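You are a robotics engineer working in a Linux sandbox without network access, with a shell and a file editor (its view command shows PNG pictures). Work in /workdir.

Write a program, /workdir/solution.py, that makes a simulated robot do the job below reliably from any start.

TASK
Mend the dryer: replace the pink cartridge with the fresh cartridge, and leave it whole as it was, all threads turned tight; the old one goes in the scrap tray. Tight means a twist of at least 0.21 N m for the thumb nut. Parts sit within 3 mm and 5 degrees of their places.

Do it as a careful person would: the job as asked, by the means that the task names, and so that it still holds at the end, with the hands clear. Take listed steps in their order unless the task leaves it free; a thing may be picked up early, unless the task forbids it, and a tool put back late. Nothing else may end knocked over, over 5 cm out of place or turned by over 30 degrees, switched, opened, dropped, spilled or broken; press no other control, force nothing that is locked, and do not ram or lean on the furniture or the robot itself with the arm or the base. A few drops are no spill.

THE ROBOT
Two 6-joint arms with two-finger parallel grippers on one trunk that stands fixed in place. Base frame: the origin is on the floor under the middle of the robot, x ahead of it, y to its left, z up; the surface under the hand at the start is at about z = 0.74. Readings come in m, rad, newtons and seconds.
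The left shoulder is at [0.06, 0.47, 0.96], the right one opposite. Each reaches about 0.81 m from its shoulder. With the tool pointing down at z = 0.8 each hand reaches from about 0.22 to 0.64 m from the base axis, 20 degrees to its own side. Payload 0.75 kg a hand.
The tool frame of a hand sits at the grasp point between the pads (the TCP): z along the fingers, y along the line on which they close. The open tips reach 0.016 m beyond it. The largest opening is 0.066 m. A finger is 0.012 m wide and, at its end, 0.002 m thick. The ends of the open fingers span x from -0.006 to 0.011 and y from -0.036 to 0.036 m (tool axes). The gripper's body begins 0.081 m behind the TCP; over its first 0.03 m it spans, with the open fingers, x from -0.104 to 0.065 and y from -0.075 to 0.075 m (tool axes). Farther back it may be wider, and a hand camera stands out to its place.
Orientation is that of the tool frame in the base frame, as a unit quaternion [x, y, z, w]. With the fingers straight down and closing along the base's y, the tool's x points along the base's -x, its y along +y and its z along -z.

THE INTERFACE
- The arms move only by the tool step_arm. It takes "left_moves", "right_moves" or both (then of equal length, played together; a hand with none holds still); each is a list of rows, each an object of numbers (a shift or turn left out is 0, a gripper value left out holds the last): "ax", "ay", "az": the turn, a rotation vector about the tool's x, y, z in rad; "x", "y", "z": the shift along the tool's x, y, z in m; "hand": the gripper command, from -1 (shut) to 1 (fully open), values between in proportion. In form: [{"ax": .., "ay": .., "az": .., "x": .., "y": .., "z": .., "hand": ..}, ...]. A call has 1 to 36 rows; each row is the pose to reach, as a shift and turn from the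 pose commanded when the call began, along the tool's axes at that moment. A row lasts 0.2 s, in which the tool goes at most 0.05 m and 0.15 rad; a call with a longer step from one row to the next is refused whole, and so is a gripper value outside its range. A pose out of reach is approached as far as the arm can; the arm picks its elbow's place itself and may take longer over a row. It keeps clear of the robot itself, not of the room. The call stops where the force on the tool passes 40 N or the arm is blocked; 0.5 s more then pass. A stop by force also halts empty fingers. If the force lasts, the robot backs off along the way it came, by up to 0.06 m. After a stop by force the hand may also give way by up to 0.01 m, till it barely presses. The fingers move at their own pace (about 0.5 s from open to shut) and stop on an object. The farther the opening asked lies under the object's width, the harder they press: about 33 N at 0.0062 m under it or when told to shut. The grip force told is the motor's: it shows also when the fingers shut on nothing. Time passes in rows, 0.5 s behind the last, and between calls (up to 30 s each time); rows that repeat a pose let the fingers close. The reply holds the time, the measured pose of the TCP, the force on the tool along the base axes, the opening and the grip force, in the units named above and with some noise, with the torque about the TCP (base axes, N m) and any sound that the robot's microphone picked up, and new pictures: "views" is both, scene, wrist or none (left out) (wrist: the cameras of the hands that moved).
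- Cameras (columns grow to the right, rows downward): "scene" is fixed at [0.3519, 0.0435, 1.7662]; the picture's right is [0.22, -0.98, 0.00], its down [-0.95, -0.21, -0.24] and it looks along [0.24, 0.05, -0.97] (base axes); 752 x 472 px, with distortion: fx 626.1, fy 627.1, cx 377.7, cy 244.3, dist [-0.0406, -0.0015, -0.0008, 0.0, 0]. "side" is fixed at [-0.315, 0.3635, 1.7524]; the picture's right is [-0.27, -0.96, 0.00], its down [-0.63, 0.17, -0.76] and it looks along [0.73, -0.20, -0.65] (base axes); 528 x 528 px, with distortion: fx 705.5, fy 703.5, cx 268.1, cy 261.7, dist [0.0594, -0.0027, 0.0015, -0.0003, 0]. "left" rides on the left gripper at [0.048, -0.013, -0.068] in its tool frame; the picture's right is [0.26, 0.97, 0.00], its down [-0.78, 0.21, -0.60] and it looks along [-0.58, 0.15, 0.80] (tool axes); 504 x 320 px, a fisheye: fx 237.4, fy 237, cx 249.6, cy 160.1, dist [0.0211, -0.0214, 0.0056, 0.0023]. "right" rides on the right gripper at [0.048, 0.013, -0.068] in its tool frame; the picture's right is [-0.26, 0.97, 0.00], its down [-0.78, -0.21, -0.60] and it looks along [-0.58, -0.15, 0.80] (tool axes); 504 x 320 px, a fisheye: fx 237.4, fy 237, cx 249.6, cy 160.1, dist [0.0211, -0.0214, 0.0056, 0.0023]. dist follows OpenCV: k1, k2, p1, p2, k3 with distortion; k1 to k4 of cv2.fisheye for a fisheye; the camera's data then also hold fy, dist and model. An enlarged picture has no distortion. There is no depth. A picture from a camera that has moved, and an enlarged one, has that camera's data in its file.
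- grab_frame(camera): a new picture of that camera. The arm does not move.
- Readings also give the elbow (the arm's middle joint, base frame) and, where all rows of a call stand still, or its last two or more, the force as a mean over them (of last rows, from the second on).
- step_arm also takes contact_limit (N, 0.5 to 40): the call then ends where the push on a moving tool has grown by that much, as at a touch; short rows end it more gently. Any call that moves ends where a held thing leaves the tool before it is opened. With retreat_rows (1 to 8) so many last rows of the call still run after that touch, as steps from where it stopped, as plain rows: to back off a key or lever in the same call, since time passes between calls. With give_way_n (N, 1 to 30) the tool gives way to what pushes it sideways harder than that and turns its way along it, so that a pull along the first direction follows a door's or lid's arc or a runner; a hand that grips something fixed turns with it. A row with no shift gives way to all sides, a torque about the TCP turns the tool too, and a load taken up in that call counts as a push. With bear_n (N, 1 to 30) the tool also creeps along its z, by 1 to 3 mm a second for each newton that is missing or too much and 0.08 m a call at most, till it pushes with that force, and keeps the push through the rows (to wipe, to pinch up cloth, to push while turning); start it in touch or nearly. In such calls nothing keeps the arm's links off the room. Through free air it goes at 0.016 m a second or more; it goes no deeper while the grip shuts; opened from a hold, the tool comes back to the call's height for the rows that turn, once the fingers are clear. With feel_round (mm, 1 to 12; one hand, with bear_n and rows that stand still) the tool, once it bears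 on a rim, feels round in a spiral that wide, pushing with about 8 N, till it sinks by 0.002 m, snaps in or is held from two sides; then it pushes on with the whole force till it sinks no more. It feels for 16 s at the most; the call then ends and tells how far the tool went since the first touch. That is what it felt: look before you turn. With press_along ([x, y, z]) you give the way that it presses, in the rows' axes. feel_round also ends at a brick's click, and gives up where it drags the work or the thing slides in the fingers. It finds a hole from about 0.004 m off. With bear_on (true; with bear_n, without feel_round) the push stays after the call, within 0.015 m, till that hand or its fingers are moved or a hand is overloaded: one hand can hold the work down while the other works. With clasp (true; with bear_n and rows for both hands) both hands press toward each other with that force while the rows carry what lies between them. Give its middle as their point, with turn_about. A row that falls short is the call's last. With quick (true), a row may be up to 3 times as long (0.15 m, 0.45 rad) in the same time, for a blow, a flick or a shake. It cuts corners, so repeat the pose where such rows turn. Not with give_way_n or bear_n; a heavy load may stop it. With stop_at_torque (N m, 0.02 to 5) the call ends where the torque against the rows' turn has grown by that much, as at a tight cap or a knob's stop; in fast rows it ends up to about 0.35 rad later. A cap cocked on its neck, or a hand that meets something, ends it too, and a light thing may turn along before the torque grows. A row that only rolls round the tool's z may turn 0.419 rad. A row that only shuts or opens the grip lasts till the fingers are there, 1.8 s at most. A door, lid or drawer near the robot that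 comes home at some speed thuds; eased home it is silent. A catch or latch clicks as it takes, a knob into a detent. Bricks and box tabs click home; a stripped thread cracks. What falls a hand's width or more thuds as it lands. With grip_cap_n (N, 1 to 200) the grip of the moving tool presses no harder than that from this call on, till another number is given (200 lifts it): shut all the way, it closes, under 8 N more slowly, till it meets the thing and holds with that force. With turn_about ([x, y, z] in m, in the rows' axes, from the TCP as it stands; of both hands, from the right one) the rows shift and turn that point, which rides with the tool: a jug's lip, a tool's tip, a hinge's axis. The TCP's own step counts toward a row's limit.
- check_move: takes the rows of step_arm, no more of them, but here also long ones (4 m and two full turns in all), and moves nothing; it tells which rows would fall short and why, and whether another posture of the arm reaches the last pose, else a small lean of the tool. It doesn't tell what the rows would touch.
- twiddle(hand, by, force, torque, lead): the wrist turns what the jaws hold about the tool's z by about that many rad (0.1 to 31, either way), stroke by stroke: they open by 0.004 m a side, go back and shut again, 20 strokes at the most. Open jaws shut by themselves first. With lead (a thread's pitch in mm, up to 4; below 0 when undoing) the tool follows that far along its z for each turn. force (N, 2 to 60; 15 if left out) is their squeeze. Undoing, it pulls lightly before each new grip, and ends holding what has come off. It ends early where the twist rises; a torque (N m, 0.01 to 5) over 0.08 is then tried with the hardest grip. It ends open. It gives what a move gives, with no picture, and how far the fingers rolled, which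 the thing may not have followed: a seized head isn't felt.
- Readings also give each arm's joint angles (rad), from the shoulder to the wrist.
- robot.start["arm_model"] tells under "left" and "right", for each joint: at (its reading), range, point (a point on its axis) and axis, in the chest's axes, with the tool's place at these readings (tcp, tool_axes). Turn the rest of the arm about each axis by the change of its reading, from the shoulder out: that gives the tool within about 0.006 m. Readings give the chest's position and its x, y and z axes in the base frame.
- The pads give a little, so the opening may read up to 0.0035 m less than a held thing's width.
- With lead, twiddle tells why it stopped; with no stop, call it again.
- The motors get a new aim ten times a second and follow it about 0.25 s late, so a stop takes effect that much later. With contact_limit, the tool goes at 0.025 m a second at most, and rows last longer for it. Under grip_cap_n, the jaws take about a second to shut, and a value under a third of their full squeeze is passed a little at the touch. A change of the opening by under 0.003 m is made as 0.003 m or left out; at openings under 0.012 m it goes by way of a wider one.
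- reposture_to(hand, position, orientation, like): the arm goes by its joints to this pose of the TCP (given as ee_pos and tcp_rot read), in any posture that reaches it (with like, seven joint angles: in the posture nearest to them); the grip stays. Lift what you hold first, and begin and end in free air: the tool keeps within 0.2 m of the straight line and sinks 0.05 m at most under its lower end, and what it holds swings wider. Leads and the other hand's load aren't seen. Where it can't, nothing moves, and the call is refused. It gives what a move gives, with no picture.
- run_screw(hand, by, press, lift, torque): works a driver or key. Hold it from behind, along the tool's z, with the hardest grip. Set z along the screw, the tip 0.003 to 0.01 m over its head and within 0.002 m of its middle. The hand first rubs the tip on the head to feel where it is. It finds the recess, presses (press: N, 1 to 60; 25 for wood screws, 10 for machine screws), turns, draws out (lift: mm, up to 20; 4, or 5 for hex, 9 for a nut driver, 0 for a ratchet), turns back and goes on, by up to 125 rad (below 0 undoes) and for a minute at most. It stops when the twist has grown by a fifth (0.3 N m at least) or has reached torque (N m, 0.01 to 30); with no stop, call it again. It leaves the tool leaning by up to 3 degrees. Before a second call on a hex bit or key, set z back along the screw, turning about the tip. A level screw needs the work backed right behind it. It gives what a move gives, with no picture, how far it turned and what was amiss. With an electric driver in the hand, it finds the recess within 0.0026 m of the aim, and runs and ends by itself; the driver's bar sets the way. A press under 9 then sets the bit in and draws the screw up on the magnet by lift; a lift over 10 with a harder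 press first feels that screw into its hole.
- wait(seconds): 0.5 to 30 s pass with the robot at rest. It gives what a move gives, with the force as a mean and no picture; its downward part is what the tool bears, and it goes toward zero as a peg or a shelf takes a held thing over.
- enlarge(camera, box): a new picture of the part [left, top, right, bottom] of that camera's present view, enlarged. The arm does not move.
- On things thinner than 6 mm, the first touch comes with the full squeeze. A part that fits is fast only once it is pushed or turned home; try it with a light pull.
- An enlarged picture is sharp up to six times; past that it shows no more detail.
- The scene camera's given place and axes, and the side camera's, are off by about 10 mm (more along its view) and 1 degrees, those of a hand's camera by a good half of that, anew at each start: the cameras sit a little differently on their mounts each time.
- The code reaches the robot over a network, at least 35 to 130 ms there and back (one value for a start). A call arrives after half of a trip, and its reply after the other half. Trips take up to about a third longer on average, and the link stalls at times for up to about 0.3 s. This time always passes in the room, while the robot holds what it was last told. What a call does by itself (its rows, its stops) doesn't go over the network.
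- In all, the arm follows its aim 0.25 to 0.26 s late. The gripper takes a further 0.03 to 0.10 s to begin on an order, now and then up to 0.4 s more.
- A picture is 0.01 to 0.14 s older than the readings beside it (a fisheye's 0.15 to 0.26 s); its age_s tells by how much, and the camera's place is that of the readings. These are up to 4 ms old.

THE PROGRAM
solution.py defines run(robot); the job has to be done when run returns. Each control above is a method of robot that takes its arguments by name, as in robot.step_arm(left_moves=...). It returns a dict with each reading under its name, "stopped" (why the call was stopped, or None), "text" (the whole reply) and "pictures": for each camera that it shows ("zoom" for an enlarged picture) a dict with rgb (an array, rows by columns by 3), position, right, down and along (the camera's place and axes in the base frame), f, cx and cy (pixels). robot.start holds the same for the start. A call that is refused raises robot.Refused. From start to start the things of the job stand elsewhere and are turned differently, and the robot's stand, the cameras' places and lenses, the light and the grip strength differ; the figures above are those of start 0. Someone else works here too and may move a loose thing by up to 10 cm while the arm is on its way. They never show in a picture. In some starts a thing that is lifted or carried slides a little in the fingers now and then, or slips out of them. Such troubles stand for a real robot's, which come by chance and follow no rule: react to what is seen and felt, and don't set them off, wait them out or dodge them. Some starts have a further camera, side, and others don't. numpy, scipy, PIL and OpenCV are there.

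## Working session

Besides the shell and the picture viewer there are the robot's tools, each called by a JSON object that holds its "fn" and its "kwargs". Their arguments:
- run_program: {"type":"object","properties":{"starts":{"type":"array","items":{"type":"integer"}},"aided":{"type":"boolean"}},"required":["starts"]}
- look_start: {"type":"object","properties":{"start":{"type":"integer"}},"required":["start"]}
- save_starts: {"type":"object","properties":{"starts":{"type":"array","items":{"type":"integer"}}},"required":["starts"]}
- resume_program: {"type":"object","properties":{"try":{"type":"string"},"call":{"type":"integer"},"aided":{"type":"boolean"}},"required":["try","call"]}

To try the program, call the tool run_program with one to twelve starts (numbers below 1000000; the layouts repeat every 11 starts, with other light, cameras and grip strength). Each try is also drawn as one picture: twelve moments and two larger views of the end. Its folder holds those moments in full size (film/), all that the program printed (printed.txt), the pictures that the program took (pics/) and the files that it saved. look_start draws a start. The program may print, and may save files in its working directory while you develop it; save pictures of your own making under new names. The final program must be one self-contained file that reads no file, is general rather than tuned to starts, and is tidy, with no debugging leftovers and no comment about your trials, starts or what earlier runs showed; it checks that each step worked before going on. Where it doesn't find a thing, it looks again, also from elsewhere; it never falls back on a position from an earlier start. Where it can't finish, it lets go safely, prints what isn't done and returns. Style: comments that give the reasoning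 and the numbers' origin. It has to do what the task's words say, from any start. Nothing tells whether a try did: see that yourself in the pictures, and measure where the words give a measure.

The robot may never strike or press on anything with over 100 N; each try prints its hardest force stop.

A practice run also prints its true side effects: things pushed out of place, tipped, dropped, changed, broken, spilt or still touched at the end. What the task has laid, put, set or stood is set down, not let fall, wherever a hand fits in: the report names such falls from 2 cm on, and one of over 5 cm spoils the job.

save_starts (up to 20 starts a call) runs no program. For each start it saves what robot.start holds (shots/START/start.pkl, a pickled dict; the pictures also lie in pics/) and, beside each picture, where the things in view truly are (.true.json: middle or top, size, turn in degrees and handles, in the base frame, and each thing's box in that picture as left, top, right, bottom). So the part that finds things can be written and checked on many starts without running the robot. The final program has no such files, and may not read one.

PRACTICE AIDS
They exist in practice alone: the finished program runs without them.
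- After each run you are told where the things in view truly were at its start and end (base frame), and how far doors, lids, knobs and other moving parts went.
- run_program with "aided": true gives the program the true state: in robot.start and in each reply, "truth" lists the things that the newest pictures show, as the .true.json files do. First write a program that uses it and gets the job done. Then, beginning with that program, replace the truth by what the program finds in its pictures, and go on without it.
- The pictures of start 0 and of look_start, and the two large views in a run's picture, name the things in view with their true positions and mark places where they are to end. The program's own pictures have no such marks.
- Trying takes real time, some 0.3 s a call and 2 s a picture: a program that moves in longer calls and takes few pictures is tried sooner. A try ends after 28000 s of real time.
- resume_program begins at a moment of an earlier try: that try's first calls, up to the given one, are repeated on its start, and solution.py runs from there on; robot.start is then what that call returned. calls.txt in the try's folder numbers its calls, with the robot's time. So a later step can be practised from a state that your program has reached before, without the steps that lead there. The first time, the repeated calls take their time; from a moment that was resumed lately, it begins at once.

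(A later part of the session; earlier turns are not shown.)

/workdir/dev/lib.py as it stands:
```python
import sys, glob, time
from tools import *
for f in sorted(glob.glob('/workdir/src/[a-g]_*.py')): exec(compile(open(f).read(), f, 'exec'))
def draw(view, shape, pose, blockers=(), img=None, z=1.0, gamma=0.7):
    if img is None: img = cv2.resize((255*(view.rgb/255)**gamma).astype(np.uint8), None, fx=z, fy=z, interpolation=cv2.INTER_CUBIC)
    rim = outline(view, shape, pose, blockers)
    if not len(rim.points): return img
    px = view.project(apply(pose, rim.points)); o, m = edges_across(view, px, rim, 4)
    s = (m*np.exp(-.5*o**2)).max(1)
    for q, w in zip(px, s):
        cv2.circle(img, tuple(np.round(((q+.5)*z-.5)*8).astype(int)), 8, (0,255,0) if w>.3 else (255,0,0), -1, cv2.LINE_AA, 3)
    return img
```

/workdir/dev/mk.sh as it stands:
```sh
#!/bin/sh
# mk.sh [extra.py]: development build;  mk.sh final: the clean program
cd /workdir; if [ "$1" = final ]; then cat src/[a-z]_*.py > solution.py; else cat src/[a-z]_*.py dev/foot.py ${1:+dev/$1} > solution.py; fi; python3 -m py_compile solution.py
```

```bash
cd /workdir && sed -n 300,600p src/g_job.py
```

```text
    def let_go(self, hand):
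        part = hand.part
        opening = self.opening(part)
        hand.relax()
        part.pose = hand.pose @ hand.hold
        hand.open(opening)
        hand.line(backed(hand.pose, self.standoff(part)))

    def tray_has_moved(self):
        """Whether the scene camera sees more than 4 square cm of yellow off the tray's place."""
        top = Survey(self.overview())
        around = apply(inv(self.tray), np.dstack([top.grid, np.zeros(top.CELLS)]))[..., :2]
        off = (abs(around) > 0.095).any(2) & (norm(around, axis=2) < 0.2) & ~self.survey.yellow
        return (top.yellow & off).sum() * top.CELL**2 > 0.0004

    def set_down(self, hand, place):
        part = hand.part
        for place in [place] + self.tray_places() * (place.kind == "tray"):
            if posture := self.posture(hand, part, hand.hold, place):
                break
        else:
            raise Trouble(f"the {part.name} sits too crooked in the fingers for its place")
        self.travel(hand, moved(posture.tool, UP * self.lift(part, place)))
        if place.kind == "tray" and self.tray_has_moved():
            raise Trouble("the tray has been moved")
        before = posture.tool @ hand.hold
        self.sight_hold(hand, hand.look())
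        tool = carried(posture.tool, posture.tool @ hand.hold, before)
        hand.line(moved(tool, UP * self.lift(part, place)))
        if self.lower(hand, moved(tool, UP * 0.014), 0.006) and self.lower(hand, moved(tool, -UP * 0.025), 0.003):
            raise Trouble(f"nothing bears the {part.name}")
        if hand.pose[2, 3] > tool[2, 3] + 0.024:
            self.survey.room[norm(self.survey.grid - place.pose[:2, 3], axis=2) < 0.08] = 0
            raise Trouble(f"something is in the way of the {part.name}")
        self.let_go(hand)
        if place.kind == "fallen":
            part.lost = True
        else:
            part.pose, part.doubt = standing(np.r_[part.pose[:2, 3], place.pose[2, 3]]), SEEN_CLOSE
            self.sight_part(hand, part)

    # ---- onto the rod

    def over_rod(self, hand, tool, height):
        """The tool pose, turned as little as may be, that holds the part upright on the rod's axis."""
        return carried(tool, tool @ hand.hold, moved(self.dryer, UP * height))

    def sight_both(self, hand):
        """The pose of the held part, from a look at it and at the dryer."""
        view = hand.look()
        if not (self.sight_hold(hand, view) and self.sight_dryer(hand, view)):
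            raise Trouble(f"the {hand.part.name} and the dryer are not to be seen together")
        return hand.pose @ hand.hold

    def line_up(self, hand, tool, shift):
        """Brings the part's foot just over the rod, looking until the camera has nothing more to correct."""
        for _ in range(4):
            tool = self.over_rod(hand, tool, ROD_TOP + 0.006)
            hand.settle(moved(tool, shift), hand.hold[:3, 3], 0.001)
            believed = hand.pose @ hand.hold
            if norm((self.sight_both(hand) - believed)[:2, 3]) < 0.0005:
                break
        return tool

    def thread_on(self, hand):
        """Gets the part's hole over the rod's tip.  Each miss is followed by an aim 1 mm to another side."""
        part = hand.part
        posture = self.posture(hand, part, hand.hold, self.seat(part))
        if not posture:
            raise Trouble(f"the {part.name} sits too crooked in the fingers for the rod")
        # From beside the rod the camera sees the rod's tip, which the part hides later.
        tool = self.over_rod(hand, posture.tool, self.OVER_ROD)
        self.travel(hand, moved(tool, tool[:3, :2] @ (-0.005, -0.045 * np.sign(hand.eye[1, 3]))))
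        self.sight_both(hand)
        for attempt in range(7):
            hand.line(self.over_rod(hand, tool, self.OVER_ROD))
            if part is self.nut:
                hand.check_hold(self.wind_to(hand, self.ROLL))
                tool = hand.pose
            shift = 0.001 * (attempt > 0) * np.array([np.cos(attempt * 2.1), np.sin(attempt * 2.1), 0])
            tool = self.line_up(hand, tool, shift)
            if self.lower(hand, moved(self.over_rod(hand, tool, ROD_TOP - 0.011), shift), 0.002):
                if part is self.nut:
                    raise Trouble("the nut passes the rod by")
                return tool
            if self.on_tip(self.sight_both(hand)):
                return tool
        raise Trouble(f"the {part.name} does not go onto the rod")

    def on_tip(self, pose):
        """Whether the rod's tip is in a part's hole.  The nut sinks 3 mm before the thread takes it;
        a part that has missed stays within 1 mm of the top."""
        aside, height = self.on_dryer(pose)
        return aside < 0.002 and height < ROD_TOP - 0.0015

    def mount(self, hand):
        part = hand.part
        tool = self.thread_on(hand)
        if part is not self.nut:
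            self.slide_home(hand, tool)
        elif norm(hand.hold[:2, 3]) < 0.0012:  # off the wrist's axis, it is turned only after a new grip
            hand.check_hold(self.wind_to(hand, -self.ROLL, 0.25))
        self.let_go(hand)
        part.on_rod, part.doubt = True, ON_THE_ROD
        part.pose = moved(self.dryer, UP * self.on_dryer(part.pose)[1])

    def slide_home(self, hand, tool):
        """Lowers the part onto its seat; where it hangs on a rim, it is tried 1.2 mm to another side."""
        part = hand.part
        for attempt in range(5):
            shift = 0.0012 * (attempt > 0) * np.array([np.cos(attempt * 1.6), np.sin(attempt * 1.6), 0])
            home = moved(self.over_rod(hand, tool, part.seat), shift)
            if attempt:
                hand.line(moved(home, UP * (hand.pose[2, 3] - home[2, 3] + 0.004)))
            if self.lower(hand, moved(home, UP * 0.014), 0.008):
                self.lower(hand, moved(home, -UP * 0.008), 0.002)
            self.sight_hold(hand, hand.look())
            if self.on_dryer(hand.pose @ hand.hold)[1] < part.seat + 0.0025:
                return
        if self.on_dryer(hand.pose @ hand.hold)[1] > part.seat + 0.012:
            raise Trouble(f"the {part.name} sticks on the rod")

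    def secure(self, part):
        """Checks a part on the rod against the task's 3 mm, and tightens the nut.  At that height
        a part lies flat on its seat: 5 degrees of tilt would lift its middle by more than 2 mm."""
        grip = next(self.grips(part, self.place_of(part), True), None)
        if not grip or self.approach(part, grip) is None:
            return False
        if part is self.nut:
            return self.on_tip(part.pose) and self.tighten(grip.hand)
        aside, height = self.on_dryer(part.pose)
        return aside < 0.003 and abs(height - part.seat) < 0.0025

    # ---- the thread

    def wind_to(self, hand, roll, stride=0.4, **options):
        return hand.roll(hand.joints[5] - roll, stride, **options)

    def centre_on_nut(self, hand, height):
        """Sets the open hand upright on the rod's axis, with the nut's foot at this height."""
        tool = frame(swing(hand.pose[:3, 2], -UP) @ hand.pose[:3, :3])
        hand.settle(moved(tool, self.dryer[:3, 3] + UP * (height + nominal_hold(self.nut, 0)[2, 3])))
        self.nut.pose = moved(self.dryer, UP * height)

    def comes_away(self, hand):
        """Pulls with 7 mm of the arm's spring.  On the thread the nut gives 0.4 mm at most."""
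        start = hand.pose
        hand.line(moved(start, UP * 0.007))
        if hand.pose[2, 3] - start[2, 3] > 0.002:
            return True
        hand.relax()
        return False

    def unscrew(self, hand):
        height = self.on_dryer(self.nut.pose)[1]
        for _ in range(14):  # it takes six turns, or seven strokes
            hand.open(self.nut.width + 0.012)
            hand.check_hold(self.wind_to(hand, -self.ROLL))
            self.centre_on_nut(hand, height)
            self.pinch(hand, self.nut)
            hand.check_hold(self.wind_to(hand, self.ROLL))
            if self.comes_away(hand):
                return
            height = min(height + self.PITCH * self.ROLL / np.pi, ROD_TOP - 0.002)
        raise Trouble("the nut does not come off")

    def regrip_nut(self, hand):
        """Winds the open hand back for a new stroke.  Tells the wrist's friction, read as it ran free."""
        hand.open(self.nut.width + 0.012)
        hand.check_hold(self.wind_to(hand, self.ROLL))
        friction = abs(hand.torque[2])
        self.sight_part(hand, self.nut)
        self.centre_on_nut(hand, self.on_dryer(self.nut.pose)[1])
        self.pinch(hand, self.nut)
        return friction

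    def tighten(self, hand):
        """Runs the nut down until the twist rises, then on in small steps; tells whether it is tight
        on its seat.  The seat gives 0.3 N m a radian.  Near 0.4 N m the fingers ride over the nut's
        corners; then they take a new grip."""
        frictions, best = [], 0.0
        for stroke in range(12):
            frictions.append(self.regrip_nut(hand))
            above = self.on_dryer(self.nut.pose)[1] - self.nut.seat
            if above > 0.005:  # not yet a turn on the thread
                if stroke > 3:
                    break
                self.lower(hand, moved(hand.pose, -UP * 0.01), 0.002)
            stopped = self.wind_to(hand, -self.ROLL, 0.25, stop_at_torque=0.2)
            hand.relax()
            if stopped and above < 0.0025:
                break
        for _ in range(5 if stopped and above < 0.0025 else 0):
            frictions.append(self.regrip_nut(hand))
            twists, gap = [0.0], hand.gap
            while best < self.TIGHT and len(twists) < 40 and hand.gap > gap - 0.0012 and twists[-1] > max(twists) - 0.1:
                hand.check_hold(hand.roll(0.07))
                twists.append(hand.torque[2] - np.median(frictions))
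                best = max(best, np.mean(twists[-2:]))  # a single reading is 0.02 N m unsure
            if best >= self.TIGHT:
                break
        hand.open(self.opening(self.nut))
        hand.line(backed(hand.pose, self.standoff(self.nut)))
        self.twist = best
        return best > 0.27

    # ---- the whole

    def carry(self, leg):
        if leg.place.kind == "rod":
            self.mount(leg.grip.hand)
        else:
            self.set_down(leg.grip.hand, leg.place)

    def get_clear(self, hand, part):
        """After a mishap: stands down what the hand still carries, or opens it and takes it up."""
        for _ in range(3):
            try:
                if hand.part and not part.on_rod:
                    held = hand.pose @ hand.hold
                    self.raise_part(hand, Place("rod" if self.on_dryer(held)[0] < 0.03 else "table", held))
                    self.carry(self.aside(part, [Grip(0, hand, 0, hand.hold, None)]))
                elif hand.pose[2, 3] < hand.chain.shoulder[2] + 0.07:
                    hand.open(max(hand.gap, self.opening(part)))
                    hand.line(moved(hand.pose, UP * 0.04))
                return
            except Trouble as trouble:
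                print(f"While getting clear: {trouble}")
        if hand.part:
            self.lower(hand, moved(hand.pose, UP * (TABLE_Z - hand.pose[2, 3])), 0.004)
            self.let_go(hand)

    def bring(self, part, goal):
        """Gets a part onto the "table", into the "tray" or onto the "rod", whatever happens on the way."""
        for _ in range(14):
            if part.lost:
                self.search(part)
            try:
                if self.place_of(part).kind == goal and (goal != "rod" or self.secure(part)):
                    return
                leg = self.plan(part, goal)
                if self.pick(part, leg.grip):
                    self.carry(leg)
            except Trouble as trouble:
                print(f"Trying again: {trouble}")
                for hand in self.hands:
                    self.get_clear(hand, part)
                part.lost, part.on_rod = True, False
        raise Trouble(f"the {part.name} would not go to the {goal}")

    def work(self):
        self.look_round()
        self.meet_dryer()
        self.map_room()
        for part in (self.nut, self.lid, self.jacket):
            self.bring(part, "table")
        self.bring(self.pink, "tray")
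        for part in (self.fresh, self.jacket, self.lid, self.nut):
            self.bring(part, "rod")
        self.pink.lost = True  # a last look, since someone else works here too
        self.bring(self.pink, "tray")
        for hand in self.hands:
            self.hover(hand)


def run(robot):
    job = Job(robot)
    try:
        job.work()
    except Trouble as trouble:
        print("Not done:", trouble)
```

```bash
cd /workdir && cat dev/foot.py dev/drop.py dev/st.py dev/t43.py dev/ed.py dev/o.py dev/r.py dev/m.py
```

```text
# ================= development only
import pickle, sys, time, os, traceback
np.set_printoptions(precision=2, suppress=True, linewidth=190)
class Rec:
    def __init__(s, robot):
        s.r = robot; s.start = robot.start; s.Refused = robot.Refused; s.n = 0; s.log = []; s.truth = {}; s.clock = 0
        s._add('start', {}, robot.start)
    def _add(s, name, kw, rep):
        d = {k: v for k, v in rep.items() if k != 'pictures'}
        d['pictures'] = {c: {k: v for k, v in p.items() if k != 'rgb'} for c, p in rep.get('pictures', {}).items()}
        s.log.append(dict(n=s.n, name=name, kw=kw, rep=d, tag='')); s.clock = rep.get('clock', s.clock)
        if rep.get('stopped'): print('   [%d] STOP' % s.n, rep['stopped'])
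        for k in rep:
            if 'sound' in k and rep[k]: print('   [%d] SOUND' % s.n, rep[k])
    def __getattr__(s, name):
        f = getattr(s.r, name)
        def g(**kw):
            s.n += 1; rep = f(**kw); s._add(name, kw, rep); return rep
        return g
REC = JOB = None
def _draw(view, shape, pose, blockers, label):
    if not hasattr(view, 'dbg'):
        view.dbg = np.ascontiguousarray((255 * (view.rgb / 255) ** .7).astype(np.uint8)); view.name = 'dbg/%03d.jpg' % REC.n; view.k = 0
        cv2.putText(view.dbg, str(REC.n), (440, 14), 0, .5, (255, 255, 0), 1)
    rim = outline(view, shape, pose, blockers)
    if len(rim.points):
        px = view.project(apply(pose, rim.points)); o, m = edges_across(view, px, rim, 4)
        for q, w in zip(px, (m * np.exp(-.5 * o ** 2)).max(1)):
            cv2.circle(view.dbg, tuple(np.round(q * 8).astype(int)), 7, (0, 255, 0) if w > .3 else (255, 0, 0), -1, cv2.LINE_AA, 3)
    view.k += 1; cv2.putText(view.dbg, label, (4, 14 * view.k), 0, .45, (0, 0, 0), 1); cv2.imwrite(view.name, view.dbg[..., ::-1])
def _name(shape):
    for n, s in (('nut', NUT), ('lid', LID), ('jacket', JACKET), ('cart', CARTRIDGE), ('tray', TRAY)):
        if shape[0] is s[0]: return n
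    return 'base' if shape is BASE else 'fingers' if len(shape) == 2 else 'dryer'
FITS = []
_match = match
def match(view, shape, expected, doubt, blockers=(), **k):
    f = _match(view, shape, expected, doubt, blockers, **k)
    if k.get('tries', 8):
        d = untwist(inv(expected) @ f.pose); d = np.r_[(f.pose - expected)[:3, 3] * 1000, np.degrees(angle_between(f.pose[:3, 2], expected[:3, 2]))]
        print('      [%d] fit %s %.2f' % (REC.n, _name(shape), f.score), d.round(1)); _draw(view, shape, f.pose, blockers, '%s %.2f' % (_name(shape), f.score))
        FITS.append(dict(n=REC.n, name=_name(shape), pose=f.pose, score=f.score, expected=expected, doubt=doubt, held=len(blockers) == 1, bl=[(p, [(q.points, q.opaque) for q in s]) for p, s in blockers]))
    return f
_try = Job.try_pose; _best = {}
def try_pose(self, view, part, pose):
    s, p = _try(self, view, part, pose)
    if s > _best.get(REC.n, (-9,))[0]:
        _best[REC.n] = (s, p, view, part)
    return s, p
Job.try_pose = try_pose
def _flush(j, part):
    for n, (s, p, view, part) in _best.items():
        print('      [%d] spot %s %.2f' % (n, part.name, s), (part.middle(p) * 1e3).round(0), 'tilt %.0f' % np.degrees(angle_between(p[:3, 2], UP)))
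        k, REC.n = REC.n, n; _draw(view, part.shape(p), inv(view.pose) @ p, [], '%s %.2f' % (part.name, s)); REC.n = k
    _best.clear()
    return '%s %s tilt %.0f %s' % (j.place_of(part).kind, (part.middle() * 1e3).round(0), np.degrees(angle_between(part.pose[:3, 2], UP)), 'LEANING' * (part.doubt is LEANING))
def _fmt(a):
    if isinstance(a, Hand): return a.side[0].upper()
    if isinstance(a, Part): return a.name.split()[0]
    if isinstance(a, Leg): return 'Leg(%.2f %s %s)' % (a.cost, _fmt(a.grip), _fmt(a.place))
    if isinstance(a, Grip): return '%s lean %.0f' % (a.hand.side, np.degrees(a.lean))
    if isinstance(a, Place): return a.kind + _fmt(a.pose)
    if isinstance(a, np.ndarray): return str((a[:3, 3] * 1000).round(1) if a.shape == (4, 4) else (a * 1000).round(1) if a.ndim == 1 else '')
    if isinstance(a, float): return '%.4f' % a
    if isinstance(a, (list, View)): return ''
    return str(a)
def _wrap(cls, name, after=None, before=False):
    f = getattr(cls, name, None)
    if f is None: return
    def g(self, *a, **k):
        if before: print('[%d t%.0f] %s' % (REC.n, REC.clock, name), *map(_fmt, a), flush=True)
        t = time.process_time(); r = f(self, *a, **k)
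        if after: print('    [%d] %s ->' % (REC.n, name), _fmt(r), after(self, *a), '(%.0fs)' % (time.process_time() - t) if time.process_time() - t > 3 else '', flush=True)
        return r
    setattr(cls, name, g)
def _foot(j, h, *a):
    if not h.part: return 'tcp', ((h.pose[:3, 3] - j.dryer[:3, 3]) * 1000).round(1).tolist()
    P = h.pose @ h.hold; return 'foot %s tilt %s' % (((P[:3, 3] - j.dryer[:3, 3]) * 1000).round(1), np.degrees(P[:2, 2]).round(1))
for n in ('bring', 'pick', 'set_down', 'mount', 'search', 'unscrew', 'tighten', 'get_clear'): _wrap(Job, n, before=True)
_wrap(Job, 'plan', lambda j, *a: ''); _wrap(Job, 'secure', lambda j, *a: ''); _wrap(Job, 'search', _flush); _wrap(Job, 'tighten', lambda j, *a: j.twist); _wrap(Job, 'tray_has_moved', lambda j: '')
_wrap(Job, 'sight_hold', lambda j, h, v: 'pinch %s tilt %s gap %.1f' % ((apply(h.hold, UP * h.part.grip) * 1000).round(1), np.degrees(h.hold[:2, 2]).round(1), h.gap * 1000))
_wrap(Job, 'sight_part', lambda j, h, p, *a: '%s %s tilt %.1f err %s' % (_fmt(p), ((p.pose[:3, 3] - j.dryer[:3, 3]) * 1000).round(1), np.degrees(angle_between(p.pose[:3, 2], UP)), (h.error * [1e3, 1e3, 1e3, 57.3, 57.3, 57.3]).round(1)))
_wrap(Job, 'sight_dryer', lambda j, h, v: 'err %s' % (h.error * [1e3, 1e3, 1e3, 57.3, 57.3, 57.3]).round(2))
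STEPS = []
_creep = Hand.creep
def creep(self, shift, point, pressing=False):
    a = apply(self.pose, point); _creep(self, shift, point, pressing); d = apply(self.pose, point) - a
    STEPS.append((shift, d))
Hand.creep = creep
_lower = Job.lower
def lower(self, hand, goal, stride):
    STEPS.clear(); return _lower(self, hand, goal, stride)
Job.lower = lower
_wrap(Job, 'lower', lambda j, h, *a: _foot(j, h) + ' dz ' + ' '.join('%.1f' % (-d[2] * 1e3) for s, d in STEPS) + ' lat ' + ' '.join('%.1f' % (norm(s[:2]) / .7 * 1e3) for s, d in STEPS))
for n in ('line_up', 'comes_away', 'sight_both'): _wrap(Job, n, _foot)
_run = run
def run(robot):
    global REC, JOB
    REC = Rec(robot); out = sys.stdout; sys.stdout = open('out.txt', 'w'); os.makedirs('dbg', exist_ok=True)
    init = Job.__init__
    def grab(self, r):
        global JOB
        JOB = self; init(self, r)
    Job.__init__ = grab
    bring = Job.bring
    def saving(self, part, goal):
        rs = self.robot; self.robot = self.left.robot = self.right.robot = None; sv = self.survey
        state = dict(parts=[(p.pose, p.on_rod, p.doubt) for p in self.parts], dryer=self.dryer, tray=self.tray, scene=self.scene, fixtures=[p.points for p in self.fixtures], foreign=np.packbits(self.foreign), clutter=np.packbits(self.clutter),
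                     hands=[{k: getattr(h, k) for k in ('command', 'eye', 'eye_known', 'error', 'fixes')} for h in (self.left, self.right)], start=REC.start)
        self.robot = self.left.robot = self.right.robot = rs
        pickle.dump(state, open('state_%d.pkl' % REC.n, 'wb'))
        if not os.path.exists('survey.pkl'): pickle.dump(dict(rgb=sv.view.rgb.astype(np.uint8), f=sv.view.f, cx=sv.view.centre[0], cy=sv.view.centre[1], position=sv.view.pose[:3, 3], right=sv.view.pose[:3, 0], down=sv.view.pose[:3, 1], along=sv.view.pose[:3, 2]), open('survey.pkl', 'wb'))
        return bring(self, part, goal)
    Job.bring = saving
    try: (globals().get('main') or _run)(REC)
    except Exception: print(traceback.format_exc()); raise
    finally:
        pickle.dump(REC.log, open('log.pkl', 'wb')); pickle.dump(FITS, open('fits.pkl', 'wb')); JOB and _best and _flush(JOB, JOB.nut); print('cpu %.0f' % time.process_time()); sys.stdout.flush(); sys.stdout = out
        print(''.join([l for l in open('out.txt') if not l.startswith((' ', '['))][-9:]))
def restore(robot, run, n):
    st = pickle.load(open('/workdir/runs/%s/state_%d.pkl' % (run, n), 'rb'))
    now = robot.step_arm(left_moves=[dict(x=0.)], right_moves=[dict(x=0.)])
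    robot.start = st['start']; j = Job(robot)
    j.survey = Survey(View(pickle.load(open('/workdir/runs/%s/survey.pkl' % run, 'rb'))))
    for p, v in zip(j.parts, st['parts']): p.pose, p.on_rod = v[:2]; p.doubt = ON_THE_ROD if p.on_rod else SEEN_FROM_AFAR
    j.dryer, j.tray, j.fixtures = st['dryer'], st['tray'], [Piece(p * 1000) for p in st['fixtures']]
    j.foreign, j.clutter = (np.unpackbits(st[k]).reshape(Survey.CELLS) > 0 for k in ('foreign', 'clutter'))
    j.scene = j.survey.view.pose
    if 'offset' in st:
        j.scene = j.survey.view.pose = moved(j.scene, st['offset'] * (1, 1, 0)); j.survey = Survey(j.survey.view)
        if j.dryer[0, 1] < 0: j.dryer = j.dryer @ standing(np.zeros(3), np.pi)
    for h, d in zip((j.left, j.right), st['hands']): h.__dict__.update(d); h.take_readings(now)
    return j


# ---- deliberate drops, to practise the recovery
import random
def main(robot):
    rng = random.Random(int(robot.start['left_ee_pos'][0] * 1e5) + SEED)
    todo = {k: rng.uniform(0.03, 0.4 if k[1] == 'rod' else 0.33) for k in rng.sample(LEGS, COUNT)}; print('[0] drops', todo)
    cur = {}; bring = Job.bring; send = Hand.send; truth = {}
    def b(self, part, goal):
        cur['key'] = (part.name.split()[0], goal); bring(self, part, goal)
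    Job.bring = b
    def s(self, rows, **o):
        key = cur.get('key')
        if self.part and key in todo and 'x' in rows[0]:
            p = np.array([[0, 0, 0]] + [[r['x'], r['y'], r['z']] for r in rows]); d = np.cumsum(norm(np.diff(p, axis=0), axis=1))
            if d[-1] > 0.02 and d[-1] > todo[key]:
                k = int(np.searchsorted(d, todo.pop(key))); rows = [dict(r) for r in rows[:k + 1]]; rows[-1]['hand'] = min(1.0, (self.gap + 0.02) / 0.033 - 1)
                send(self, rows); P = self.pose @ self.hold
                print('[%d] DROP' % REC.n, key, 'foot', ((P[:3, 3] - (0, 0, TABLE_Z)) * 1e3).round(0), 'off rod %.0f' % (JOB.on_dryer(P)[0] * 1e3)); send(self, [dict(x=0.)] * 4); send(self, [dict(hand=-1.)]); return 'the held thing left the tool'
            if d[-1] > 0.02: todo[key] -= d[-1]
        return send(self, rows, **o)
    Hand.send = s
    search = Job.search
    def se(self, part):
        try: search(self, part)
        finally:
            t = robot.grab_frame(camera='scene').get('truth', [])
            for q in (t if isinstance(t, list) else t.get('things', [])):
                if part.name.split()[0] in q.get('name', ''): print('    [%d] TRUE' % REC.n, (np.array(q['centre']) * 1e3).round(0), 'tilt', q.get('tilt'))
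    Job.search = se
    _run(robot)
LEGS = [('nut', 'table'), ('lid', 'table'), ('jacket', 'table'), ('pink', 'tray'), ('fresh', 'rod'), ('jacket', 'rod'), ('lid', 'rod'), ('nut', 'rod')]
SEED, COUNT = 0, 3
from lib import *
def load(run, k=0):
    r='/workdir/runs/'+run; st=pickle.load(open(sorted(glob.glob(r+'/state_*.pkl'),key=lambda f:int(f.split('_')[-1][:-4]))[k],'rb'))
    class R: start=st['start']
    j=Job(R); j.survey=Survey(View(pickle.load(open(r+'/survey.pkl','rb')))); j.dryer,j.tray=st['dryer'],st['tray']
    s0=pickle.load(open(sorted(glob.glob(r+'/state_*.pkl'),key=lambda f:int(f.split('_')[-1][:-4]))[0],'rb'))
    for p,v in zip(j.parts,s0['parts']): p.pose,p.on_rod=v[:2]
    Z=[f for e,f in zooms(r) if e['kw']['camera']=='scene']
    j.overview=lambda: View(loadpic(Z[1]),j.survey.view.pose); j.map_room()
    for p,v in zip(j.parts,st['parts']): p.pose,p.on_rod=v[:2]
    for h,d in zip(j.hands,st['hands']): h.__dict__.update(d)
    return j
def go(j,part,goal):
    s=''; t=time.time()
    for k in range(6):
        if j.place_of(part).kind==goal: break
        try: leg=j.plan(part,goal)
        except Trouble as e: s+=' FAIL'; break
        part.pose=leg.place.pose; part.on_rod=leg.place.kind=='rod'; tilt=np.degrees(angle_between(part.pose[:3,2],UP))
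        s+=' %s%.0f c%.1f %s%s;'%(leg.grip.hand.side[0],np.degrees(leg.grip.lean),leg.cost,leg.place.kind if leg.place.kind!='fallen' else '%.0fdeg'%tilt,'' if part.on_rod else str((part.pose[:2,3]*100).round().astype(int)))
        if leg.place.kind=='fallen':
            rest=0 if tilt<80 else min(part.rests,key=lambda r:abs(r-np.radians(tilt))); part.pose=part.resting(np.r_[part.middle()[:2],TABLE_Z],rest,np.arctan2(part.pose[1,2],part.pose[0,2]))
    return s+' %.0fs'%(time.time()-t)
RUNS='021_start0 021_start1 021_start2 025_start3 021_start4 021_start5 021_start6 025_start7 025_start8 025_start9 025_start10'.split()
if __name__=='__main__':
  for i in map(int,sys.argv[1:]):
    j=load(RUNS[i]); print(i,*[part.name[:3]+go(j,part,goal) for part,goal in ((j.nut,'table'),(j.lid,'table'),(j.jacket,'table'),(j.pink,'tray'),(j.fresh,'rod'))],flush=True)
from st import *
def case(seed):
    rng=np.random.default_rng(seed); i=seed%11; k=int(rng.integers(8)); j=load(RUNS[i],k)
    part,goal=((j.nut,'table'),(j.lid,'table'),(j.jacket,'table'),(j.pink,'tray'),(j.fresh,'rod'),(j.jacket,'rod'),(j.lid,'rod'),(j.nut,'rod'))[k]
    part.on_rod=False; tilt=rng.choice(part.rests[1:])
    while True:
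        spot=j.dryer[:3,3]+np.r_[rng.normal(size=2)*.13+(-.05,-.03),0]; h=rng.uniform(0,6.28); part.pose=part.resting(spot,tilt,h)
        gap=j.clearance(apply(part.pose,part.skin),j.things(part))
        if gap>0 and j.place_of(part).kind=='fallen' and Survey.at(j.survey.table_top(),spot) and not Survey.at(j.clutter,spot): break
    return j,part,goal,'%d L%d %s %.0f %s h%.0f gap %.0f reach %.2f %.2f:'%(seed,i,part.name[:3],np.degrees(tilt),(spot[:2]*100).round().astype(int),np.degrees(h),gap*1e3,*[norm((spot-x.chain.shoulder)[:2]) for x in j.hands])
if __name__=='__main__':
  for seed in eval(sys.argv[1]):
    j,part,goal,s=case(seed); print(s,go(j,part,goal),flush=True)
def sub(p,a,b):
    p='/workdir/src/'+p if '/' not in p else p
    s=open(p).read(); assert s.count(a)==1,(p,a,s.count(a)); open(p,'w').write(s.replace(a,b))
def between(p,a,b,new):
    """replace from the start of a up to (not including) b"""
    p='/workdir/src/'+p if '/' not in p else p
    s=open(p).read(); assert s.count(a)==1,(p,a,s.count(a)); i=s.index(a); j=s.index(b,i+1) if b else len(s); open(p,'w').write(s[:i]+new+s[j:])
import sys,re
run,a,b=sys.argv[1],int(sys.argv[2]),int(sys.argv[3]); n=0; fit=''
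for l in open('/workdir/runs/%s/out.txt'%run):
    m=re.search(r'\[(\d+)[\] ]',l)
    if m: n=int(m.group(1))
    if not a<=n<=b: continue
    l=re.sub(r' +',' ',l.strip()).replace('[ ','[').replace(' ]',']').replace(' -> None','').replace(' -> True','+').replace(' -> False','-')
    m=re.match(r'\[\d+\] fit (\w+) (\S+)',l)
    if m and len(sys.argv)<5: fit+=' '+m.group(2); continue
    if 'sight_dryer+' in l and len(sys.argv)<5: continue
    print(l[:230]+(' {%s}'%fit.strip() if fit else '')); fit=''
# recovery digest: r.py run...
import sys,re,glob
for run in sorted(sum([glob.glob('/workdir/runs/%s*'%a) for a in sys.argv[1:]],[])):
    print('==',run[14:]); on=False; spots=[]
    for l in open(run+'/out.txt'):
        l=re.sub(r' +',' ',l.strip()).replace('[ ','[').replace(' ]',']').replace(' -> None','').replace('. ',' ').replace('.]',']')
        if 'DROP' in l or 'Trying' in l or 'While' in l or 'Not done' in l or 'Error' in l or 'STOP' in l and 'torque grew' not in l:
            on=True
            if 'slipped out' not in l: print(l[:130])
        elif ' bring ' in l: on=False
        elif on and ' spot ' in l: spots.append(re.search(r' (-?\d\.\d\d) ',l).group(1))
        elif on and re.search(r'\] search (rod|table|tray|fallen)|TRUE|plan ->|secure -> False',l): print(' ',l[:110], ' '.join(spots)); spots=[]
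from tools import *
import sys
ims=[cv2.imread('/workdir/runs/%s/dbg/%03d.jpg'%(sys.argv[1],int(n)))[...,::-1] for n in sys.argv[2:]]
tile(ims,min(3,len(ims)) if len(ims)!=4 else 2)
```

View /workdir/start0/pics/000_scene.png

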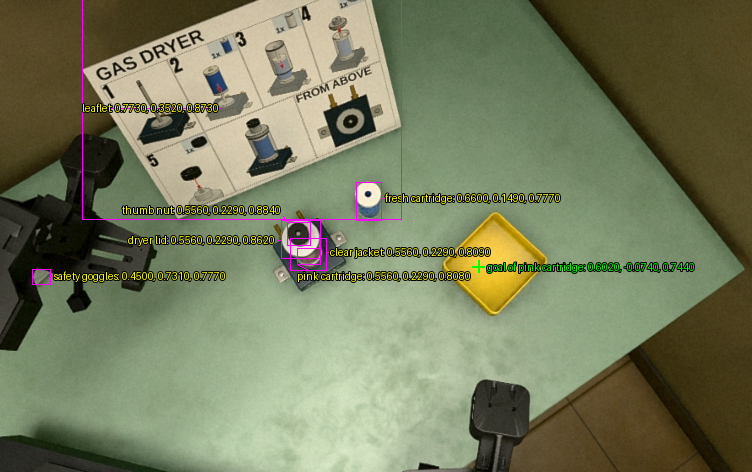

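```bash
cd /workdir && cp -r src dev/src_v3 && sed -i 's/025_start9/026_start9/' dev/st.py && dev/mk.sh && ls runs | tail -30
```

```text
015_start3
016_start3
017_start3
018_start3
019_start3
020_start0
020_start1
020_start2
020_start4
020_start5
020_start6
021_start0
021_start1
021_start2
021_start4
021_start5
021_start6
022_start2
023_start2
024_start2
024_start5
025_start10
025_start3
025_start7
025_start8
025_start9
026_start1
026_start3
026_start7
026_start9
```

{"fn": "run_program", "kwargs": {"starts": [11,12,13,16]}}

```text
start 11: the program ran to its end; ended at 951 s after 634 calls; force stops 0; side effects: none; picture: runs/027_start11/film.png
truly, at the start (base frame, m): fresh cartridge middle [0.66, 0.149, 0.777], turned 43.0 degrees; clear jacket middle [0.556, 0.228, 0.809], turned -45.0 degrees; dryer lid middle [0.556, 0.228, 0.862], turned -45.0 degrees; thumb nut middle [0.556, 0.228, 0.884], turned -45.0 degrees; pink cartridge middle [0.556, 0.228, 0.808], turned -45.0 degrees; gel tray top [0.602, -0.074, 0.744], turned -33.0 degrees
truly, at the end (base frame, m): fresh cartridge middle [0.557, 0.228, 0.808], turned 76.0 degrees; clear jacket middle [0.556, 0.228, 0.809], turned -47.0 degrees; dryer lid middle [0.556, 0.228, 0.862], turned -48.0 degrees; thumb nut middle [0.556, 0.228, 0.884], turned -135.0 degrees; pink cartridge middle [0.605, -0.08, 0.781], turned -44.0 degrees; gel tray top [0.602, -0.074, 0.744], turned -33.0 degrees; safety goggles middle [0.45, 0.73, 0.777], turned -30.0 degrees
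cpu 173

start 12: the program ran to its end; ended at 1242 s after 656 calls; force stops 0; side effects: none; picture: runs/027_start12/film.png
truly, at the start (base frame, m): fresh cartridge middle [0.631, 0.107, 0.777], turned 78.0 degrees; clear jacket middle [0.556, 0.228, 0.809], turned -45.0 degrees; dryer lid middle [0.556, 0.228, 0.862], turned -45.0 degrees; thumb nut middle [0.556, 0.228, 0.884], turned -45.0 degrees; pink cartridge middle [0.556, 0.228, 0.808], turned -45.0 degrees; gel tray top [0.458, 0.056, 0.744], turned -7.0 degrees; scrap tray middle [0.458, 0.056, 0.757], turned -7.0 degrees
truly, at the end (base frame, m): fresh cartridge middle [0.556, 0.229, 0.808], turned 96.0 degrees; clear jacket middle [0.556, 0.228, 0.809], turned -64.0 degrees; dryer lid middle [0.504, 0.39, 0.768], turned -179.0 degrees; thumb nut middle [0.401, 0.317, 0.748], turned 113.0 degrees; pink cartridge middle [0.466, 0.056, 0.781], turned -82.0 degrees; gel tray top [0.458, 0.056, 0.744], turned -7.0 degrees; safety goggles middle [0.45, 0.73, 0.777], turned -30.0 degrees
Trying again: no hand can take the lid where it has to go
Trying again: no hand can take the lid where it has to go
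Trying again: no hand can take the lid where it has to go
Trying again: no hand can take the lid where it has to go
Trying again: no hand can take the lid where it has to go
Trying again: no hand can take the lid where it has to go
Trying again: no hand can take the lid where it has to go
Not done: the lid would not go to the rod
cpu 628

start 13: the program ran to its end; ended at 929 s after 618 calls; force stops 0; side effects: none; picture: runs/027_start13/film.png
truly, at the start (base frame, m): fresh cartridge middle [0.654, 0.139, 0.777], turned -158.0 degrees; clear jacket middle [0.556, 0.228, 0.809], turned -45.0 degrees; dryer lid middle [0.556, 0.228, 0.862], turned -45.0 degrees; thumb nut middle [0.556, 0.228, 0.884], turned -45.0 degrees; pink cartridge middle [0.556, 0.228, 0.808], turned -45.0 degrees; gel tray top [0.596, -0.128, 0.744], turned -65.0 degrees; scrap tray middle [0.596, -0.128, 0.757], turned -65.0 degrees
truly, at the end (base frame, m): fresh cartridge middle [0.556, 0.228, 0.808], turned -142.0 degrees; clear jacket middle [0.557, 0.228, 0.809], turned -46.0 degrees; dryer lid middle [0.557, 0.228, 0.862], turned -50.0 degrees; thumb nut middle [0.556, 0.228, 0.884], turned -134.0 degrees; pink cartridge middle [0.596, -0.127, 0.781], turned -45.0 degrees; gel tray top [0.596, -0.128, 0.744], turned -65.0 degrees; safety goggles middle [0.45, 0.73, 0.777], turned -30.0 degrees
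Trying again: the lid is not where it was
cpu 174

start 16: the program ran to its end; ended at 945 s after 671 calls; force stops 0; side effects: none; picture: runs/027_start16/film.png
truly, at the start (base frame, m): fresh cartridge middle [0.69, 0.167, 0.777], turned -118.0 degrees; clear jacket middle [0.556, 0.229, 0.809], turned -45.0 degrees; dryer lid middle [0.556, 0.229, 0.862], turned -45.0 degrees; thumb nut middle [0.556, 0.229, 0.884], turned -45.0 degrees; pink cartridge middle [0.556, 0.229, 0.808], turned -45.0 degrees; gel tray top [0.496, -0.007, 0.744], turned 160.0 degrees; scrap tray middle [0.496, -0.007, 0.757], turned 160.0 degrees; leaflet middle [0.722, 0.409, 0.873], turned -44.0 degrees
truly, at the end (base frame, m): fresh cartridge middle [0.556, 0.229, 0.808], turned 92.0 degrees; clear jacket middle [0.557, 0.228, 0.809], turned -47.0 degrees; dryer lid middle [0.556, 0.229, 0.862], turned -49.0 degrees; thumb nut middle [0.556, 0.229, 0.884], turned -143.0 degrees; pink cartridge middle [0.497, -0.011, 0.781], turned -46.0 degrees; gel tray top [0.496, -0.007, 0.744], turned 160.0 degrees; safety goggles middle [0.45, 0.731, 0.777], turned -30.0 degrees
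Trying again: the pink cartridge sits too crooked in the fingers for its place
Trying again: the pink cartridge is not where it was
cpu 139
```

```bash
cd /workdir && python3 dev/r.py 027 | head -70
```

```text
== 027_start11
== 027_start12
Trying again: the nut is not where it was
  [118] search table [401 315 748] tilt 0 0.62
[202] STOP stopped in row 8 (left hand): the held thing left the tool; the commanded pose is now the measured one
  [211] search rod [555 228 809] tilt 0 (12s) 0.29 0.08 0.19 0.05
  [211] plan -> Leg(0.11 left lean 0 tray[458.2 57.2 744]) 
[436] STOP stopped in row 6 (left hand): the held thing left the tool; the commanded pose is now the measured one
  [446] search rod [555 228 862] tilt 0 (22s) 0.18 0.14 0.00 0.10 0.25 0.08
Trying again: the lid is not where it was
  [469] search fallen [966 149 760] tilt 136 (43s) 0.00 0.15 0.18 0.28 0.12 0.19 0.23 0.06 0.16 0.14 0.15 0.26
Trying again: no hand can take the lid where it has to go
  [486] search fallen [1008 136 760] tilt 136 (41s) 0.00 0.13 0.28 0.18 0.20 0.10 0.25 0.14 0.16 0.37 0.23 0.06
Trying again: no hand can take the lid where it has to go
  [503] search fallen [996 136 760] tilt 136 (40s) 0.00 0.14 0.18 0.26 0.20 0.11 0.25 0.27 0.18 0.19 0.28 0.05
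Trying again: no hand can take the lid where it has to go
  [520] search fallen [996 134 760] tilt 136 (38s) 0.01 0.14 0.13 0.17 0.21 0.10 0.29 0.16 0.27 0.16 0.23 0.07
Trying again: no hand can take the lid where it has to go
  [537] search fallen [1031 114 760] tilt 136 (39s) 0.00 0.13 0.18 0.14 0.21 0.11 0.21 0.17 0.26 0.19 0.31 0.18
Trying again: no hand can take the lid where it has to go
  [554] search fallen [955 160 760] tilt 136 (43s) 0.00 0.14 0.14 0.18 0.21 0.11 0.19 0.16 0.26 0.16 0.23 0.06
Trying again: no hand can take the lid where it has to go
  [571] search fallen [992 136 760] tilt 136 (42s) 0.00 0.13 0.19 0.29 0.21 0.12 0.16 0.25 0.18 0.25 0.27 0.06
Trying again: no hand can take the lid where it has to go
  [588] search fallen [993 138 760] tilt 136 (40s) 0.01 0.14 0.17 0.12 0.21 0.08 0.23 0.17 0.33 0.18 0.21 0.06
Trying again: no hand can take the lid where it has to go
  [605] search fallen [994 134 760] tilt 136 (38s) 0.01 0.13 0.18 0.28 0.21 0.12 0.15 0.27 0.19 0.15 0.29 0.16
Trying again: no hand can take the lid where it has to go
  [622] search fallen [1027 116 760] tilt 136 (41s) 0.00 0.13 0.19 0.27 0.20 0.13 0.26 0.28 0.17 0.14 0.23 0.08
Trying again: no hand can take the lid where it has to go
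  [639] search fallen [949 173 760] tilt 136 (41s) 0.00 0.14 0.18 0.26 0.12 0.19 0.25 0.17 0.27 0.18 0.23 0.06
Trying again: no hand can take the lid where it has to go
  [656] search fallen [1003 137 760] tilt 136 (35s) 0.00 0.14 0.17 0.13 0.20 0.11 0.15 0.22 0.18 0.24 0.29 0.07
Trying again: no hand can take the lid where it has to go
Not done: the lid would not go to the rod
== 027_start13
Trying again: the lid is not where it was
  [436] search table [504 435 754] tilt 0 (4s) 0.46
  [436] plan -> Leg(0.10 left lean 0 rod[557.3 233.7 848]) 
== 027_start16
Trying again: the pink cartridge sits too crooked in the fingers for its place
  [239] search table [359 117 778] tilt 0 0.57
  [239] plan -> Leg(1.29 left lean 25 tray[496.3 -6.3 744]) 
Trying again: the pink cartridge is not where it was
  [248] search table [316 69 778] tilt 0 0.56
  [248] plan -> Leg(1.22 left lean 25 tray[496.3 -6.3 744]) 
```

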